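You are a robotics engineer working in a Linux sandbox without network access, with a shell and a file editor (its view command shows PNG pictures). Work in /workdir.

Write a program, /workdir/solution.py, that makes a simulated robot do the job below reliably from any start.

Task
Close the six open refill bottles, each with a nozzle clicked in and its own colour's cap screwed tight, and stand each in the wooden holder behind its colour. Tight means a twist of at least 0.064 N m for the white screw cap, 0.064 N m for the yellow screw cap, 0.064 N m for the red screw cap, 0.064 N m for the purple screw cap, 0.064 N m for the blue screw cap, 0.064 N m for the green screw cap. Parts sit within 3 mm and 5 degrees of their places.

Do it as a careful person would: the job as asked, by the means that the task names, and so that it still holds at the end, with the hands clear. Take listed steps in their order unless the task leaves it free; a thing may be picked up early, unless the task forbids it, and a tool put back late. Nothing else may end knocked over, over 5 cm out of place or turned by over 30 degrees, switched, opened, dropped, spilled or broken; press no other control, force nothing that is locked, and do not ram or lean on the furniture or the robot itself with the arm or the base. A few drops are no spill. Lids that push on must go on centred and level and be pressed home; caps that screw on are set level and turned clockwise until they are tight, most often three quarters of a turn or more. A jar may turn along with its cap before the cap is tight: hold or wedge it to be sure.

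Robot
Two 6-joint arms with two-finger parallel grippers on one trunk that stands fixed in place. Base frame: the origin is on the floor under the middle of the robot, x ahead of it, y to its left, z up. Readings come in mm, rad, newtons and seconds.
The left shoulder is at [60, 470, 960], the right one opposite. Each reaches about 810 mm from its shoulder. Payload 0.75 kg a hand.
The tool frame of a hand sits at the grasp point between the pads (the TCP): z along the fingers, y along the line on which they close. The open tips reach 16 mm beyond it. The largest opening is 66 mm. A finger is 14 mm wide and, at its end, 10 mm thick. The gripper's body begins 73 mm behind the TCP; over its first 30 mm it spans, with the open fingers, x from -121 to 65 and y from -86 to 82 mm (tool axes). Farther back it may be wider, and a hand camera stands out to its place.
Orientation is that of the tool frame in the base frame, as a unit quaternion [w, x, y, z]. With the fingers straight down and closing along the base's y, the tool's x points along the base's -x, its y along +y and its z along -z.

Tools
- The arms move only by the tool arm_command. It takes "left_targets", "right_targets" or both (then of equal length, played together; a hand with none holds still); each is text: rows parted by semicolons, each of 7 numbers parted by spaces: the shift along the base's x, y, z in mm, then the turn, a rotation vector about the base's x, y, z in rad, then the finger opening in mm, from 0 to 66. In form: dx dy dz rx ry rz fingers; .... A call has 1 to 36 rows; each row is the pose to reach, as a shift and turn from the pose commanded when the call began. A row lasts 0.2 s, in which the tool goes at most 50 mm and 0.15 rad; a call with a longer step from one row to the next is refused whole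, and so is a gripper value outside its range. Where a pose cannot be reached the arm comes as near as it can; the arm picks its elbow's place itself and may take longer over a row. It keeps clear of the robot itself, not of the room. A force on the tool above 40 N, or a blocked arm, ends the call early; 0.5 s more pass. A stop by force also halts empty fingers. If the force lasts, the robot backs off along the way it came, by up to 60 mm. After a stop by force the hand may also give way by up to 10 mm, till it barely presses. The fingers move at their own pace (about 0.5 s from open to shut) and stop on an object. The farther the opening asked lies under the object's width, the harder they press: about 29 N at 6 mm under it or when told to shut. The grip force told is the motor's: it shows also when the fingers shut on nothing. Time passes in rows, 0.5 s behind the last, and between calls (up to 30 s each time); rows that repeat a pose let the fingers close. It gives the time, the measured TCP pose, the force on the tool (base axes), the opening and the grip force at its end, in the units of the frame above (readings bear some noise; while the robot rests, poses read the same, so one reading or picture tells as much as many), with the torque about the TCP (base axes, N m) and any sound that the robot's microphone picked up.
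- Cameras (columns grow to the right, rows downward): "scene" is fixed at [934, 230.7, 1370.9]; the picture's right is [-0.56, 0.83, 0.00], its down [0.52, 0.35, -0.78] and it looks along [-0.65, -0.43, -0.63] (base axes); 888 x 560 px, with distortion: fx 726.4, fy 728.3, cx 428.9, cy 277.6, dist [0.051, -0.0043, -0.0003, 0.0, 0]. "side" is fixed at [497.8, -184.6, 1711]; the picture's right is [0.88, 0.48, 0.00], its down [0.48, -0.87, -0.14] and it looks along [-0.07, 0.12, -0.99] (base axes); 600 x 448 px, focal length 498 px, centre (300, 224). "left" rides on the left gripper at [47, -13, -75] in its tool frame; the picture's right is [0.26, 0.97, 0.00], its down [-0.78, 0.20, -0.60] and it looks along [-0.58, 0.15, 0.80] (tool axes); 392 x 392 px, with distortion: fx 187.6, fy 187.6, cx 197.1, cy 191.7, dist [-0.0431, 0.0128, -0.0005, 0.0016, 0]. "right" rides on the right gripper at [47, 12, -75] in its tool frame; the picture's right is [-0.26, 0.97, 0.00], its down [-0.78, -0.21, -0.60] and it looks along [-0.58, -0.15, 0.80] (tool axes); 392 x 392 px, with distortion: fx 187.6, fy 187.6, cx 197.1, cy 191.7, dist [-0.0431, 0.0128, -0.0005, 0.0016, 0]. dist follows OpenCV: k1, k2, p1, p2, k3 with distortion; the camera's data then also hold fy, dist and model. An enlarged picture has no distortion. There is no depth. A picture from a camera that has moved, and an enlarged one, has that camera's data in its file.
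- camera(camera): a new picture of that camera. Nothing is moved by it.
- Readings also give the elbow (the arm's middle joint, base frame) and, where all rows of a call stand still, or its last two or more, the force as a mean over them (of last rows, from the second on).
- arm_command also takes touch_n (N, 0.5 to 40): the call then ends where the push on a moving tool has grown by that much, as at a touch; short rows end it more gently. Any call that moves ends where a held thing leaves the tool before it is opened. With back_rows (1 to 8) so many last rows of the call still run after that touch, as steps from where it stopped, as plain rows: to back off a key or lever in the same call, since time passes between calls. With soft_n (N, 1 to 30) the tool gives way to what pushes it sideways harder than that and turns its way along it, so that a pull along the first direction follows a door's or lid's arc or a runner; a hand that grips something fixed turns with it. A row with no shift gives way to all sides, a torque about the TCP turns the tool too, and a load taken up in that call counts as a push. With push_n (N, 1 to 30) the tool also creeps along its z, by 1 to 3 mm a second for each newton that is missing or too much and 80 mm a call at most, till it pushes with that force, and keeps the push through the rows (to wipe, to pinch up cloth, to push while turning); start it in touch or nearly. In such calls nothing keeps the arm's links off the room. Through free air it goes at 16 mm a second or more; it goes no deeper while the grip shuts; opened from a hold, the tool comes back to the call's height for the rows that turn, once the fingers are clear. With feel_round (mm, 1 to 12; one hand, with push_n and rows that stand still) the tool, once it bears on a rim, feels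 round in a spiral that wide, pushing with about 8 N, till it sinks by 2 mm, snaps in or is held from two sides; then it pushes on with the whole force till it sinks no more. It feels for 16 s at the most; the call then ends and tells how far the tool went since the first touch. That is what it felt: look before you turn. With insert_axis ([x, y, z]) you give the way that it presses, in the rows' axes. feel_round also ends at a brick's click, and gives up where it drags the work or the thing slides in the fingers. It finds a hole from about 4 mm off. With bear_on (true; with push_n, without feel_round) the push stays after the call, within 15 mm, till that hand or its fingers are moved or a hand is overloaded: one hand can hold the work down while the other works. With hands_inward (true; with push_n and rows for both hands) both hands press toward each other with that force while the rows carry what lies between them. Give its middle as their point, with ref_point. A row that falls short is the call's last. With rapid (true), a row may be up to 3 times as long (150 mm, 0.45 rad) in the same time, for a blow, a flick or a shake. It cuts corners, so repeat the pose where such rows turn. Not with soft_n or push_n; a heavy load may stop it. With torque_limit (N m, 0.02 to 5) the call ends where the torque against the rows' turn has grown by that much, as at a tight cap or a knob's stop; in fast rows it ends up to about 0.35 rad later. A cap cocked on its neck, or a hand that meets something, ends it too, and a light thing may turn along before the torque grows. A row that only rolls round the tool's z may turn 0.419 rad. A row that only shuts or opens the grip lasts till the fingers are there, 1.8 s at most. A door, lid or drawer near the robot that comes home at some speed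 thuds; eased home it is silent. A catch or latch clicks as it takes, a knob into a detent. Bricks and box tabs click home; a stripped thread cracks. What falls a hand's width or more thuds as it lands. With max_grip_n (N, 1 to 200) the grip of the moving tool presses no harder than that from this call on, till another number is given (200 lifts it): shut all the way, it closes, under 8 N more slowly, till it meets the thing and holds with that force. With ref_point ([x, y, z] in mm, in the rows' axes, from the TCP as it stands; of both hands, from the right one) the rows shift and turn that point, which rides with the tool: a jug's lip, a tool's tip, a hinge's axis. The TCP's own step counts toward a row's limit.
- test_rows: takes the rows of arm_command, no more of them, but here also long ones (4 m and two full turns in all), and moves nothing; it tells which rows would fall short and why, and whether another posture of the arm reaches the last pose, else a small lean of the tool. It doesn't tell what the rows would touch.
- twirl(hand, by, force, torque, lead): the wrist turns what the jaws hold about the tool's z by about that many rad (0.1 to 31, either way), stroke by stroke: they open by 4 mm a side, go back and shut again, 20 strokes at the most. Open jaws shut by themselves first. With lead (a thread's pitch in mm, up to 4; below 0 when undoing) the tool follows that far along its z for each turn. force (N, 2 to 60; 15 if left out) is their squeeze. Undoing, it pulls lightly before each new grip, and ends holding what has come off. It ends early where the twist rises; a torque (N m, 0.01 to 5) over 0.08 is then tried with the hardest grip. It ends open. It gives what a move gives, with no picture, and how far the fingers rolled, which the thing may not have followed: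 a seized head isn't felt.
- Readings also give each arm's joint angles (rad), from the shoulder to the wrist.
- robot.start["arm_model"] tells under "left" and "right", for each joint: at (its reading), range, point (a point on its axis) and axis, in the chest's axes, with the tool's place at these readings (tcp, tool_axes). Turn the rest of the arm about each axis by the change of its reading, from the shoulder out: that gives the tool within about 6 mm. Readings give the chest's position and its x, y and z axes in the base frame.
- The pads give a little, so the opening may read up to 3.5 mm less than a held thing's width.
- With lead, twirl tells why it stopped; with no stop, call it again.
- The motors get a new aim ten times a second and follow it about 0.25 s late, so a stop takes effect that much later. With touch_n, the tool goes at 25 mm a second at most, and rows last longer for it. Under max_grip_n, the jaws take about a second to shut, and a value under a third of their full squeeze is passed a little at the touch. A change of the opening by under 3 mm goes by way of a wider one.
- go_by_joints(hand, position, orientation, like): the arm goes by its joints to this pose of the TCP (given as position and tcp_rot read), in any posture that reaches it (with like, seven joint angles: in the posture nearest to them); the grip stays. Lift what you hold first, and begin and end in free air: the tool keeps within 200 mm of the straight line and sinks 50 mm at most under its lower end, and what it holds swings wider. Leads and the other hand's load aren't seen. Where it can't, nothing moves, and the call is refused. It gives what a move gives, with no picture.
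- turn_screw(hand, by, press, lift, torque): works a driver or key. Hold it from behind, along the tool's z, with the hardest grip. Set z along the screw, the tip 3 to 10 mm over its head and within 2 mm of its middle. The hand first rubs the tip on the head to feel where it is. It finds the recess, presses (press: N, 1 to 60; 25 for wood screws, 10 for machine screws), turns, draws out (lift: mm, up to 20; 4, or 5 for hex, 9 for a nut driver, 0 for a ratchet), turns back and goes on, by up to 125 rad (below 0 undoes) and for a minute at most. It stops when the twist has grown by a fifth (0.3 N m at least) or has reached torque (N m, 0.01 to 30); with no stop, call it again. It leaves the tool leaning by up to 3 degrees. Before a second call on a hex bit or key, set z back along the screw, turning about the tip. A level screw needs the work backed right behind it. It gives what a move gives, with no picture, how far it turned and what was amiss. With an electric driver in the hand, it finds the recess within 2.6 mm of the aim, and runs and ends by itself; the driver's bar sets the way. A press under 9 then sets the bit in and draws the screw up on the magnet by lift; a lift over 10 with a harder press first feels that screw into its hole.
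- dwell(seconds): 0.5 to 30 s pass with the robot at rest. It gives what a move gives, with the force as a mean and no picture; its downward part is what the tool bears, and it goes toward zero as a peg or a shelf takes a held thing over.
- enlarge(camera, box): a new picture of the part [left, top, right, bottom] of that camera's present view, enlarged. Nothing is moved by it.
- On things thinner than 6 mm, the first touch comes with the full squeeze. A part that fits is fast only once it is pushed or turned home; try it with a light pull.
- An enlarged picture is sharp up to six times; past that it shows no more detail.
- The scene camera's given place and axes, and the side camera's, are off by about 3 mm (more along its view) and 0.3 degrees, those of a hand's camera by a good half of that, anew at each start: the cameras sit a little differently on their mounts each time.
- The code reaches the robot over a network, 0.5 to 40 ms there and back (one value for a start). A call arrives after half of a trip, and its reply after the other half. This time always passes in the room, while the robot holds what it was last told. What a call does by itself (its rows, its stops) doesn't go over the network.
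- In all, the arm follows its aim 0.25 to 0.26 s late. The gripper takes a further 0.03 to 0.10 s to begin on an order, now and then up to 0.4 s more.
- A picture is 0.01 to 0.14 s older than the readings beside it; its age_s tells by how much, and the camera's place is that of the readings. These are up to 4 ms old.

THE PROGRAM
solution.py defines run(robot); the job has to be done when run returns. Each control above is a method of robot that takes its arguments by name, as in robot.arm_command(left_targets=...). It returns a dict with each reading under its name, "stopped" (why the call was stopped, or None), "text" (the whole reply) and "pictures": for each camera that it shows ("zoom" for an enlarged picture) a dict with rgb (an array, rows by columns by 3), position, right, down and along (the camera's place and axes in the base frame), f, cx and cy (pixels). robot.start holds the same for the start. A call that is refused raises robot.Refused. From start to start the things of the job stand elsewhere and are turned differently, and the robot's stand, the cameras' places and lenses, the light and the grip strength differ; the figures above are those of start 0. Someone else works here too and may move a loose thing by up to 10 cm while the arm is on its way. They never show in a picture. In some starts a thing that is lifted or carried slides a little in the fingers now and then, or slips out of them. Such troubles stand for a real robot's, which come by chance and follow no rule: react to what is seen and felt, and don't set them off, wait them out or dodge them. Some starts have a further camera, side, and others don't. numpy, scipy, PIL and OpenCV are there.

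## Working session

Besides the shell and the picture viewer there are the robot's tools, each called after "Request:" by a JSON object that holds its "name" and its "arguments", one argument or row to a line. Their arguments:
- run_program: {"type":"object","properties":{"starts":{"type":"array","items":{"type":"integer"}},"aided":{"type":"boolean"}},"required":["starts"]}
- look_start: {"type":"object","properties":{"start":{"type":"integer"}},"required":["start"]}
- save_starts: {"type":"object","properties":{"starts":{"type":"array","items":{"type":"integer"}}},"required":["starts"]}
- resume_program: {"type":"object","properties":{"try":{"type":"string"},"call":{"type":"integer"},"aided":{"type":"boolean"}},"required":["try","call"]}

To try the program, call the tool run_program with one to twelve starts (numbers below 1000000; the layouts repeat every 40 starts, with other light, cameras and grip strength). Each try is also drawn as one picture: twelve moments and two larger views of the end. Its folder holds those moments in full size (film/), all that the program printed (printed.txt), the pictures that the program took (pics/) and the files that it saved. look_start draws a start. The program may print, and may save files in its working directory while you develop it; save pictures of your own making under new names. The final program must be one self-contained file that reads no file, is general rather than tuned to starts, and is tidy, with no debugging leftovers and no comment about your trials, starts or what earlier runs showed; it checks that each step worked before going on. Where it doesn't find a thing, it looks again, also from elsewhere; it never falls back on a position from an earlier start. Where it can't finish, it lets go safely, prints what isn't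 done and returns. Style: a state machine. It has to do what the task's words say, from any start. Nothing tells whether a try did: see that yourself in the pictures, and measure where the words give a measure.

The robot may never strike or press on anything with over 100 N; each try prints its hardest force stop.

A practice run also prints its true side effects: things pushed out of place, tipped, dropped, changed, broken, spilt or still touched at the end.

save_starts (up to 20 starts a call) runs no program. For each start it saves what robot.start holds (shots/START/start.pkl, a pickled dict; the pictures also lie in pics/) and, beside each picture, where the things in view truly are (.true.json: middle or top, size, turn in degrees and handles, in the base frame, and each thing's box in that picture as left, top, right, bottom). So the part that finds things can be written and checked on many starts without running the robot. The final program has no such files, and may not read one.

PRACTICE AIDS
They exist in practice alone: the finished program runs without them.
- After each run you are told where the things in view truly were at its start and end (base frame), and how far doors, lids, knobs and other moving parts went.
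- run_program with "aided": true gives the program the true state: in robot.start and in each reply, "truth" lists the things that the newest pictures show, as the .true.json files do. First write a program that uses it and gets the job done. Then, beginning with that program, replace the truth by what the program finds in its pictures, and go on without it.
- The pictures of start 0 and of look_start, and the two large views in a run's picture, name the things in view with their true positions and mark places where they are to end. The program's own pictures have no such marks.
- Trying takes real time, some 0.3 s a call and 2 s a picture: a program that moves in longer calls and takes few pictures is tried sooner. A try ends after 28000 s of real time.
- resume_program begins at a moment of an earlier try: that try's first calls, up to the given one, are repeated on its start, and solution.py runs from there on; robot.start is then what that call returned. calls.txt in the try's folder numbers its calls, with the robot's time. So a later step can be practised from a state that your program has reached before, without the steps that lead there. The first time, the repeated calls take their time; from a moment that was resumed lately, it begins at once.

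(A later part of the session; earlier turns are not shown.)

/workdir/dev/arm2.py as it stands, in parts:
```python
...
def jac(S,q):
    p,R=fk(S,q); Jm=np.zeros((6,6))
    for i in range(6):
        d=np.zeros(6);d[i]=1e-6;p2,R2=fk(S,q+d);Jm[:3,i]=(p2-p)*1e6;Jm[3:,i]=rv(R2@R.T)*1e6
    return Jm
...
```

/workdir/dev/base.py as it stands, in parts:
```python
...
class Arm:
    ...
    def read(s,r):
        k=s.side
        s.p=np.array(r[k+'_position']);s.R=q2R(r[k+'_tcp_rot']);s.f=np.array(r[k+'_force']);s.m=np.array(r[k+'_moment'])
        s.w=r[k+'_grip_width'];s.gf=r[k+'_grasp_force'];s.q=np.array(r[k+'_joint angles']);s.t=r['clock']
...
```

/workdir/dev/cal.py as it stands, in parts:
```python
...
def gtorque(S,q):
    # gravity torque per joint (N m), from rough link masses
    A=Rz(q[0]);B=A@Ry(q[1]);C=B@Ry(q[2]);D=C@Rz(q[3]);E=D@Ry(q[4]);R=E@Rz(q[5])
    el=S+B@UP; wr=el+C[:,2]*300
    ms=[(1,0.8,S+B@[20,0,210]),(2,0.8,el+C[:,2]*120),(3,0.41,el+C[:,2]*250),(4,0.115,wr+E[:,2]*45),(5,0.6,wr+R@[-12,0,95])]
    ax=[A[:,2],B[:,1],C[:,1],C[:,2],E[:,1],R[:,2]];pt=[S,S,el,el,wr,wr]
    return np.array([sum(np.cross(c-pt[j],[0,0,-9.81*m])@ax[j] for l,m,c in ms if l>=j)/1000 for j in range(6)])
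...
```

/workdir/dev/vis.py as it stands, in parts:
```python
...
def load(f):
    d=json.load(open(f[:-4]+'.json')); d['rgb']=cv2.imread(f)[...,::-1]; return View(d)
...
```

```bash
cd /workdir; cat dev/cal.py dev/cal3.py dev/sheet.py; cat solution.py; cat shots/0/pics/*scene*.true.json | head -c 2500; ls shots/0/pics
```

```text
from arm2 import *
from pnp import MOUNT
from scipy.optimize import least_squares
import sys
def gtorque(S,q):
    # gravity torque per joint (N m), from rough link masses
    A=Rz(q[0]);B=A@Ry(q[1]);C=B@Ry(q[2]);D=C@Rz(q[3]);E=D@Ry(q[4]);R=E@Rz(q[5])
    el=S+B@UP; wr=el+C[:,2]*300
    ms=[(1,0.8,S+B@[20,0,210]),(2,0.8,el+C[:,2]*120),(3,0.41,el+C[:,2]*250),(4,0.115,wr+E[:,2]*45),(5,0.6,wr+R@[-12,0,95])]
    ax=[A[:,2],B[:,1],C[:,1],C[:,2],E[:,1],R[:,2]];pt=[S,S,el,el,wr,wr]
    return np.array([sum(np.cross(c-pt[j],[0,0,-9.81*m])@ax[j] for l,m,c in ms if l>=j)/1000 for j in range(6)])
def model(S,q,x,mode,side):
    t=gtorque(S,q); dq=x[:6].copy()
    if 'f' in mode: dq+=x[6:12]*t
    if 'b' in mode: dq+=x[12:18]*np.tanh(t/0.03)
    if 's' in mode: dq+=x[30:36]*np.sin(q)+x[36:42]*np.cos(q)
    p,R=fk(S,q+dq)
    if 'c' in mode: p=p+x[24:27]
    if 'm' in mode: p=p+R@x[18:21]
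    if 'r' in mode: R=R@Rot.from_rotvec(x[21:24]).as_matrix()
    return p,R
PR=np.r_[[.06]*6,[1,.005,.01,.05,.05,.05],[.02]*6,[2]*3,[.05]*3,[3]*3,[1]*3,[.03]*12]
for run in ('008_start0','008_start2','008_start27'):
  res=pickle.load(open(f'../view/{run}.pnp','rb'))
  for side in ('right','left'):
    S=np.array([60,470 if side=='left' else -470,960.]);D=[d for d in res if d['side']==side and d['q']>0.62 and d['n']>=4]
    for d in D: d['j']=ik(S,d['p'],d['R']); d['W']=np.linalg.cholesky(np.linalg.inv(d['cov']+np.diag([.3**2]*3+[.001**2]*3))).T
    for mode in ('m','mf','mfb','mfbr','mfbrs'):
        def raw(x):
            out=[]
            for d in D:
                p,R=model(S,d['j'],x*PR,mode,side); out.append(np.r_[d['C']-(p+R@MOUNT[side][0]),rv(d['Rc']@(R@MOUNT[side][1]).T)])
            return np.array(out)
        f=lambda x:np.r_[np.concatenate([d['W']@e for d,e in zip(D,raw(x))]),x]
        r=least_squares(f,np.zeros(42),loss='soft_l1',f_scale=2,max_nfev=8);e=raw(r.x);x=r.x*PR
        print(run,side,len(D),mode,'cost %.0f'%r.cost,'rms',np.sqrt((e[:,:3]**2).mean(0)),np.degrees(np.sqrt((e[:,3:]**2).mean(0))))
        if mode in('mf','mfb'): print('     off',np.degrees(x[:6]),'flex',np.degrees(x[6:12]),'back',np.degrees(x[12:18]),'mount',x[18:21])
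exec(open('cal.py').read().split('def model')[0])
def frames(S,q):
    A=Rz(q[0]);B=A@Ry(q[1]);C=B@Ry(q[2]);D=C@Rz(q[3]);E=D@Ry(q[4]);R=E@Rz(q[5])
    el=S+B@UP; wr=el+C[:,2]*300
    return [np.eye(3),A,B,C,D,E,R],[S,S,el,wr,wr,wr+E[:,2]*105,wr+R[:,2]*HAND],[A[:,2],B[:,1],C[:,1],C[:,2],E[:,1],R[:,2]],[S,S,el,el,wr,wr]
def feats(S,q,c):
    F,O,ax,pt=frames(S,q); t=gtorque(S,q); tw=lambda a,o:np.r_[np.cross(a,c-o),a]; tr=lambda a:np.r_[a,0,0,0]
    Jm=np.array([tw(a,o) for a,o in zip(ax,pt)]); f={}
    f['off']=Jm*0.05; f['mount']=np.array([tr(a)*1.2 for a in F[6].T]+[tw(a,c)*0.002 for a in F[6].T])
    f['flex']=Jm*(t*[0,.005,.01,.05,.05,.05])[:,None]; f['back']=Jm*np.tanh(t/0.03)[:,None]*0.005
    f['gain']=Jm*q[:,None]*0.01
    f['sin']=np.vstack([Jm*np.sin(q)[:,None],Jm*np.cos(q)[:,None]])*0.015
    f['sin2']=np.vstack([Jm*np.sin(2*q)[:,None],Jm*np.cos(2*q)[:,None]])*0.007
    for k in range(7):
        f[f't{k}']=np.array([tr(a)*4 for a in F[k].T]); f[f'r{k}']=np.array([tw(a,O[k])*0.02 for a in F[k].T])
    return f
sets=[]
for run in ('008_start0','008_start2','008_start27'):
  res=pickle.load(open(f'../view/{run}.pnp','rb'))
  for side in ('right','left'):
    S=np.array([60,470 if side=='left' else -470,960.]);D=[d for d in res if d['side']==side and d['q']>0.66 and d['n']>=5]
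    for d in D:
        q=ik(S,d['p'],d['R']); d['f']=feats(S,q,d['C']); d['j']=q
        d['e']=np.r_[d['C']-(d['p']+d['R']@MOUNT[side][0]),rv(d['R2']@d['R'].T)]
        d['W']=np.linalg.cholesky(np.linalg.inv(d['cov']*2+np.diag([.5**2]*3+[.0015**2]*3))).T
    sets.append(D)
def ev(keys,show=False):
    tot=0;E=[]
    for D in sets:
        A=[np.vstack([d['f'][k] for k in keys]).T for d in D]; M=np.vstack([d['W']@a for d,a in zip(D,A)]); b=np.concatenate([d['W']@d['e'] for d in D])
        H=M.T@M+np.eye(M.shape[1]); x=np.linalg.solve(H,M.T@b); tot+=((M@x-b)**2).sum()+x@x+np.linalg.slogdet(H)[1]
        if show: print(x.round(1))
        for i,d in enumerate(D):
            m=M[6*i:6*i+6]; xi=np.linalg.solve(H-m.T@m,M.T@b-m.T@b[6*i:6*i+6]); e=d['e']-A[i]@xi
            e[:3]+=np.cross(e[3:],d['p2']-d['C']); E.append(e)
    E=np.abs(E); return round(tot),np.median(E[:,:3],0).round(2),np.degrees(np.median(E[:,3:],0)).round(2),np.percentile(E[:,:3],90,axis=0).round(1)
keys=['off','mount']; print(sum(map(len,sets))*6,keys,ev(keys))
for it in range(6):
    c=sorted((ev(keys+[k])[0],k) for k in sets[0][0]['f'] if k not in keys); keys.append(c[0][1]); print(c[:4],keys,ev(keys))
ev(keys[:4],True)
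import cv2,numpy as np,sys
def sheet(files,cols,scale,out):
    ims=[]
    for f in files:
        im=cv2.imread(f)
        if im is None: continue
        im=cv2.resize(im,None,fx=scale,fy=scale,interpolation=cv2.INTER_AREA if scale<1 else cv2.INTER_CUBIC)
        cv2.putText(im,f[-34:],(4,14),0,0.45,(0,255,255),1)
        ims.append(im)
    h=max(i.shape[0] for i in ims);w=max(i.shape[1] for i in ims)
    rows=(len(ims)+cols-1)//cols
    S=np.zeros((rows*h,cols*w,3),np.uint8)
    for k,i in enumerate(ims):
        S[k//cols*h:k//cols*h+i.shape[0],k%cols*w:k%cols*w+i.shape[1]]=i
    cv2.imwrite(out,S)
if __name__=='__main__':
    sheet(sys.argv[4:],int(sys.argv[2]),float(sys.argv[3]),sys.argv[1])
import sys; sys.path.insert(0,'/workdir/dev')
from arm2 import *
def run(robot):
    robot=Log(robot)
    try: main(robot)
    finally: robot.save()
def main(robot):
    R=Arm(robot,'right',0);L=Arm(robot,'left',0)
    T=np.array([t['centre'] for t in robot.start['truth'] if 'holder' not in t['name']])
    L.anchor([250,350,1050],DOWN)
    R.anchor([250,-350,1050],DOWN)
    rng=np.random.default_rng(1)
    for A in (R,L):
        home=A.qc.copy()
        A.go(A.S+[450,0,100],look(0,1.0))
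        for g in (66,40,14,0):
            A.rows([A.qc],g=g); robot.camera(camera=A.side)
            if g<20: robot.enlarge(camera=A.side,box=[150,110,250,210])
        A.g=66; n=0
        while n<26:
            t=T[rng.integers(len(T))]; az=np.arctan2(t[1]-A.S[1],t[0]-A.S[0])+rng.uniform(-.3,.3)
            M=look(az,rng.choice([0,0,0.3,0.6,0.9]),rng.choice([0,0,rng.uniform(-2.6,2.6)])); d=rng.uniform(100,170)
            view=M@np.array([-0.3,0,0.95]); P=t+view*(-d/view[2]*-1)
            q=ik(A.S,P,M)
            if q is None or np.any(q<LO+0.2) or np.any(q>HI-0.2) or q[4]<0.35 or q[2]<0.45: continue
            if (P+M@[-121,0,-100])[2]<860 or (P+M@[0,86,-73])[2]<860 or (P+M@[0,-86,-73])[2]<860: continue
            A.goq(q); robot.camera(camera=A.side); n+=1
        A.goq(home)
{"time_s": 0.0, "things": [{"name": "wooden bottle holder", "centre": [582.0, -60.0, 762.0], "size": [276.0, 54.0, 24.0], "yaw": -92.0, "tilt": 0, "foot_top_z": [750.0, 774.0], "box": [267, 382, 520, 568]}, {"name": "white refill bottle", "centre": [497.0, -163.0, 785.0], "size": [28.0, 28.0, 70.0], "yaw": -93.0, "tilt": 0, "foot_top_z": [750.0, 820.0], "box": [344, 331, 371, 387]}, {"name": "yellow refill bottle", "centre": [502.0, 71.0, 785.0], "size": [28.0, 28.0, 70.0], "yaw": -84.0, "tilt": 0, "foot_top_z": [750.0, 820.0], "box": [525, 427, 558, 489]}, {"name": "red refill bottle", "centre": [476.0, -318.0, 785.0], "size": [28.0, 28.0, 70.0], "yaw": 101.0, "tilt": 0, "foot_top_z": [750.0, 820.0], "box": [255, 273, 283, 326]}, {"name": "purple refill bottle", "centre": [496.0, -60.0, 785.0], "size": [28.0, 28.0, 70.0], "yaw": -61.0, "tilt": 0, "foot_top_z": [750.0, 820.0], "box": [421, 368, 448, 427]}, {"name": "blue refill bottle", "centre": [498.0, -242.0, 785.0], "size": [28.0, 28.0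, 70.0], "yaw": -79.0, "tilt": 0, "foot_top_z": [750.0, 820.0], "box": [290, 305, 319, 360]}, {"name": "green refill bottle", "centre": [513.0, -115.0, 785.0], "size": [28.0, 28.0, 70.0], "yaw": -66.0, "tilt": 0, "foot_top_z": [750.0, 820.0], "box": [369, 356, 397, 414]}, {"name": "dropper nozzle", "centre": [553.0, -274.0, 770.0], "size": [15.0, 15.0, 31.0], "yaw": -90.0, "tilt": 0, "foot_top_z": [755.0, 786.0], "box": [246, 347, 259, 367]}, {"name": "white screw cap", "centre": [409.0, -42.0, 770.0], "size": [25.0, 25.0, 40.0], "yaw": -102.0, "tilt": 0, "foot_top_z": [750.0, 790.0], "box": [477, 348, 500, 384]}, {"name": "dropper nozzle", "centre": [553.0, -308.0, 770.0], "size": [15.0, 15.0, 31.0], "yaw": -90.0, "tilt": 0, "foot_top_z": [755.0, 786.0], "box": [226, 336, 239, 355]}, {"name": "yellow screw cap", "centre": [451.0, -249.0, 770.0], "size": [25.0, 25.0, 40.0], "yaw": -81.0, "tilt": 0, "foot_top_z": [750.0, 790.0], "box": [315, 302, 338, 336]}, {"name": "dropper nozzle", "centre": [553.0, -342.0, 770.0], "size": [15.0, 15.0, 31.0], "yaw": -90.0, "tilt": 0, "foot_top_z": [755.0, 786.0], "box": [205, 325, 218, 344]}, {"name": "red screw cap", "centre": [497.0, 5.0, 770.0], "size": [25.0, 25.0, 40.0], "yaw": -166.0, "tilt": 0, "foot_top_z": [750.0, 790.0], "box": [472, 417, 498, 455]}, {"name": "dropper nozzle", "centre": [587.0, -274.0, 770.0], "size": [15.0, 15.0, 31.0], "yaw": -90.0, "tilt": 0, "foot_top_z": [755.0, 786.0], "box": [225, 365, 238, 385]}, {"nam000_left.json
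000_left.png
000_left.true.json
000_right.json
000_right.png
000_right.true.json
000_scene.json
000_scene.png
000_scene.true.json
000_side.json
000_side.png
000_side.true.json
```

View /workdir/start0/pics/000_scene.png

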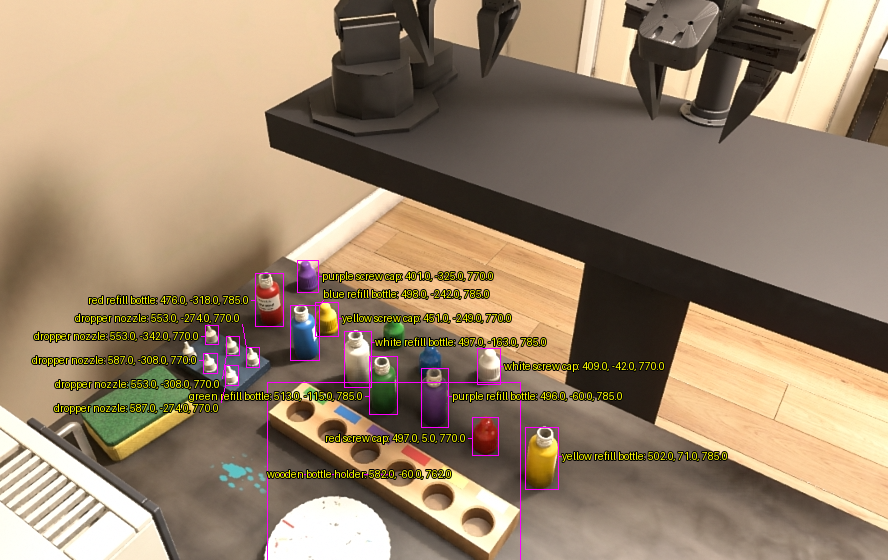

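```bash
cd /workdir/dev; cat > lag1.py <<'EOF'
exec(open('cal.py').read().split('def model')[0])
rows=[]
for run in ('007_start0','008_start0','008_start2','008_start27'):
    C=pickle.load(open(f'../runs/{run}/log.pkl','rb'))
    D={'left':[],'right':[]}
    for (n0,k0,r),(n,kw,_) in zip(C,C[1:]):
        if n=='note' and 'qc' in kw and 'reach' not in r['text']:
            s=kw['side'];S=np.array([60,470 if s=='left' else -470,960.]);q=kw['q'];Jm=jac(S,q)
            tau=Jm[:3].T@np.array(r[s+'_force'])/1000+Jm[3:].T@np.array(r[s+'_moment'])
            D[s].append(np.r_[(kw['qc']-q)*1000,tau,gtorque(S,q)])
    for s in D:
        A=np.array(D[s])
        if len(A)<10: continue
        print(run,s,len(A))
        for j in range(6):
            M=np.c_[A[:,6+j],A[:,12+j],np.ones(len(A))]; x=np.linalg.lstsq(M,A[:,j],rcond=None)[0]
            print('  ',j,x,'res',np.std(M@x-A[:,j]).round(2),'raw',A[:,j].std().round(2),'tau sd',A[:,6+j].std().round(2))
EOF
python3 lag1.py; python3 - <<'EOF'
import pickle
C=pickle.load(open('/workdir/runs/008_start0/log.pkl','rb'))
print([c for c in C if c[0]=='arm_command'][8][2]['text'])
print(C[0][2].keys()); print(C[0][2]['arm_model']['right'])
EOF
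```

```text
007_start0 right 75
   0 [-3.69  0.   -0.05] res 4.02 raw 4.12 tau sd 0.25
   1 [-5.07 -1.22 -4.03] res 11.65 raw 12.26 tau sd 0.35
   2 [-7.85 -3.67  6.03] res 4.43 raw 8.12 tau sd 0.8
   3 [  14.99 -347.68    7.04] res 10.83 raw 11.95 tau sd 0.08
   4 [ 5.95 -6.18 -0.62] res 4.38 raw 5.44 tau sd 0.49
   5 [  2.28 378.18  -0.27] res 10.38 raw 10.41 tau sd 0.02
008_start0 left 32
   0 [1.17 0.   0.99] res 3.21 raw 3.25 tau sd 0.41
   1 [ -5.85   0.22 -11.57] res 12.81 raw 13.02 tau sd 0.42
   2 [-12.86  -4.82  10.82] res 6.52 raw 13.48 tau sd 0.88
   3 [ -7.95 -45.93  -0.54] res 10.29 raw 12.66 tau sd 0.1
   4 [  0.65 -15.52   2.16] res 6.96 raw 7.88 tau sd 0.58
   5 [20.76 57.86 -1.78] res 10.65 raw 10.72 tau sd 0.03
008_start0 right 33
   0 [-2.96  0.   -0.86] res 3.16 raw 3.25 tau sd 0.25
   1 [-11.83   0.67 -14.16] res 11.12 raw 11.76 tau sd 0.35
   2 [-9.4  -5.76 13.05] res 4.26 raw 9.27 tau sd 0.8
   3 [ 16.15 -34.     2.06] res 5.61 raw 6.83 tau sd 0.07
   4 [  7.57 -10.48   0.53] res 4.19 raw 6.19 tau sd 0.47
   5 [ 20.31 -45.79  -0.95] res 8.85 raw 8.9 tau sd 0.02
008_start2 left 32
   0 [2.05 0.   0.08] res 3.33 raw 3.43 tau sd 0.39
   1 [ 0.84 -1.45 -4.  ] res 14.16 raw 14.73 tau sd 0.44
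   2 [-10.46  -5.4   13.17] res 5.2 raw 12.0 tau sd 0.97
   3 [ 15.08 -37.     0.11] res 7.79 raw 9.76 tau sd 0.11
   4 [  6.21 -10.21   1.51] res 6.0 raw 7.59 tau sd 0.63
   5 [ 75.88 230.97  -1.7 ] res 8.91 raw 9.77 tau sd 0.02
008_start2 right 34
   0 [ 6.39  0.   -1.1 ] res 3.89 raw 4.14 tau sd 0.22
   1 [-4.97 -0.12 -8.92] res 8.1 raw 8.27 tau sd 0.31
   2 [ -9.17   3.3  -18.97] res 4.71 raw 9.06 tau sd 0.81
   3 [ -7.38 -31.88  -0.84] res 7.45 raw 7.99 tau sd 0.07
   4 [  4.17 -21.61   1.84] res 4.36 raw 6.91 tau sd 0.44
   5 [  -2.45 -108.62    1.39] res 9.52 raw 9.68 tau sd 0.02
008_start27 left 32
   0 [1.74 0.   0.39] res 3.47 raw 3.52 tau sd 0.31
   1 [-1.17 -0.45 -8.02] res 12.22 raw 12.32 tau sd 0.39
   2 [-10.27  -0.47  -4.  ] res 6.09 raw 11.32 tau sd 0.92
   3 [ -8.67 -44.91  -1.37] res 10.05 raw 11.58 tau sd 0.09
   4 [  5.75 -21.83   1.62] res 6.13 raw 9.31 tau sd 0.57
   5 [-20.98  59.1    1.05] res 10.46 raw 10.51 tau sd 0.03
008_start27 right 34
   0 [ 0.23  0.   -1.83] res 3.76 raw 3.76 tau sd 0.2
   1 [ -4.84   0.06 -11.47] res 10.12 raw 10.2 tau sd 0.27
   2 [-10.76   0.92 -11.72] res 5.22 raw 9.82 tau sd 0.78
   3 [ 16.07 -22.48   3.09] res 10.16 raw 10.6 tau sd 0.08
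   4 [  4.99 -19.73   2.96] res 4.33 raw 6.45 tau sd 0.49
   5 [ -34.13 -140.25   -2.64] res 11.42 raw 11.86 tau sd 0.03
clock: 22.6
left_position: [249.5, 350.2, 1046.5]
left_tcp_rot: [-0.007, 0.001, 1.0, 0.004]
left_force: [1.0, -0.3, 0.7]
left_moment: [-0.01, -0.02, 0.01]
left_grip_width: 66.2
left_grasp_force: 0.1
left_joint angles: [0.565, -0.435, 0.0, 2.042, 0.0, 1.552, 0.562]
left_elbow: [-1.3, 510.0, 1256.1]
right_position: [358.3, -335.6, 897.6]
right_tcp_rot: [-0.014, -0.133, 0.991, -0.004]
right_force: [1.9, 1.1, -0.6]
right_moment: [-0.01, 0.02, 0.0]
right_grip_width: 65.8
right_grasp_force: 0.0
right_joint angles: [0.422, 0.063, 0.0, 2.065, 0.002, 1.044, 0.155]
right_elbow: [130.3, -441.2, 1252.2]
right joints allow a turn about the tool's z of: [2.793, -3.142]
chest position: [0.1, -0.2, 959.9]
chest axes: [[1.0, 0.0, 0.0], [0.0, 1.0, 0.0], [0.0, 0.0, 1.0]]
dict_keys(['stopped', 'text', 'clock', 'left_position', 'left_tcp_rot', 'left_force', 'left_moment', 'left_grip_width', 'left_grasp_force', 'left_joint angles', 'left_elbow', 'right_position', 'right_tcp_rot', 'right_force', 'right_moment', 'right_grip_width', 'right_grasp_force', 'right_joint angles', 'right_elbow', 'chest position', 'chest axes', 'truth', 'arm_model', 'pictures'])
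{'at': [0.8765, 0.10926, 0.0, 1.40324, -0.0014, 1.64305, 0.87284], 'range': [[-3.05433, 3.05433], [-1.81514, 1.22173], [0.0, 0.0], [0.03491, 3.10669], [-3.05433, 3.05433], [-1.8326, 2.19911], [-3.05433, 3.05433]], 'point': [[60.0, -470.0, -48.0], [60.0, -470.0, 0.0], [60.0, -470.0, 0.0], [118.8, -399.4, 291.7], [246.5, -245.9, 303.4], [310.4, -169.2, 309.2], [309.6, -170.4, 204.5]], 'axis': [[0.0, 0.0, 1.0], [-0.7685, 0.6398, 0.0], [0.0, 0.0, 0.0], [-0.7685, 0.6398, 0.0], [0.6387, 0.7672, 0.0583], [-0.7685, 0.6399, -0.0014], [-0.0079, -0.0116, -0.9999]], 'slides': [False, False, False, False, False, False, False], 'tcp': [308.9, -171.5, 109.5], 'tool_axes': [[-1.0, -0.0028, 0.0071], [-0.0029, 0.9999, -0.0116], [-0.0071, -0.0116, -0.9999]]}
```

```bash
cd /workdir/dev; python3 - <<'EOF'
import pickle,numpy as np
np.set_printoptions(precision=4,suppress=True,linewidth=160)
C=pickle.load(open('/workdir/runs/008_start0/log.pkl','rb'))
k=[i for i,c in enumerate(C) if c[0]=='enlarge'][0]
for c in C[k-1:k+1]:
    p=list(c[2]['pictures'].values())[0]; print(c[0],c[1],{a:(np.array(b) if a!='rgb' else b.shape) for a,b in p.items()})
print(C[0][2]['truth'][0],C[0][2]['truth'][7])
EOF
cd /workdir; python3 dev/sheet.py view/a.jpg 4 0.9 $(ls runs/007_start0/pics/*.png | sed -n '5,200p' | awk 'NR%3==0' | head -12); ls runs/007_start0/pics | wc -l
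```

```text
camera {'camera': 'right'} {'position': array([ 418.3, -457. , 1057.9]), 'right': array([0.1375, 0.9672, 0.2135]), 'down': array([-0.0699, -0.2056,  0.9761]), 'along': array([ 0.988 , -0.1492,  0.0394]), 'f': array(187.6), 'cx': array(197.1), 'cy': array(191.7), 'fy': array(187.6), 'dist': array([-0.0431,  0.0128, -0.0005,  0.0016,  0.    ]), 'model': array('radial', dtype='<U6'), 'age_s': array(0.032), 'rgb': (392, 392, 3)}
enlarge {'camera': 'right', 'box': [150, 110, 250, 210]} {'position': array([ 418.3, -457. , 1057.9]), 'right': array([0.1375, 0.9672, 0.2135]), 'down': array([-0.0699, -0.2056,  0.9761]), 'along': array([ 0.988 , -0.1492,  0.0394]), 'f': array(728.2), 'cx': array(185.1), 'cy': array(320.4), 'age_s': array(0.018), 'rgb': (392, 392, 3)}
{'name': 'wooden bottle holder', 'centre': [582.0, -60.0, 762.0], 'size': [276.0, 54.0, 24.0], 'yaw': -92.0, 'tilt': 0, 'foot_top_z': [750.0, 774.0]} {'name': 'dropper nozzle', 'centre': [553.0, -274.0, 770.0], 'size': [15.0, 15.0, 31.0], 'yaw': -90.0, 'tilt': 0, 'foot_top_z': [755.0, 786.0]}
42
```

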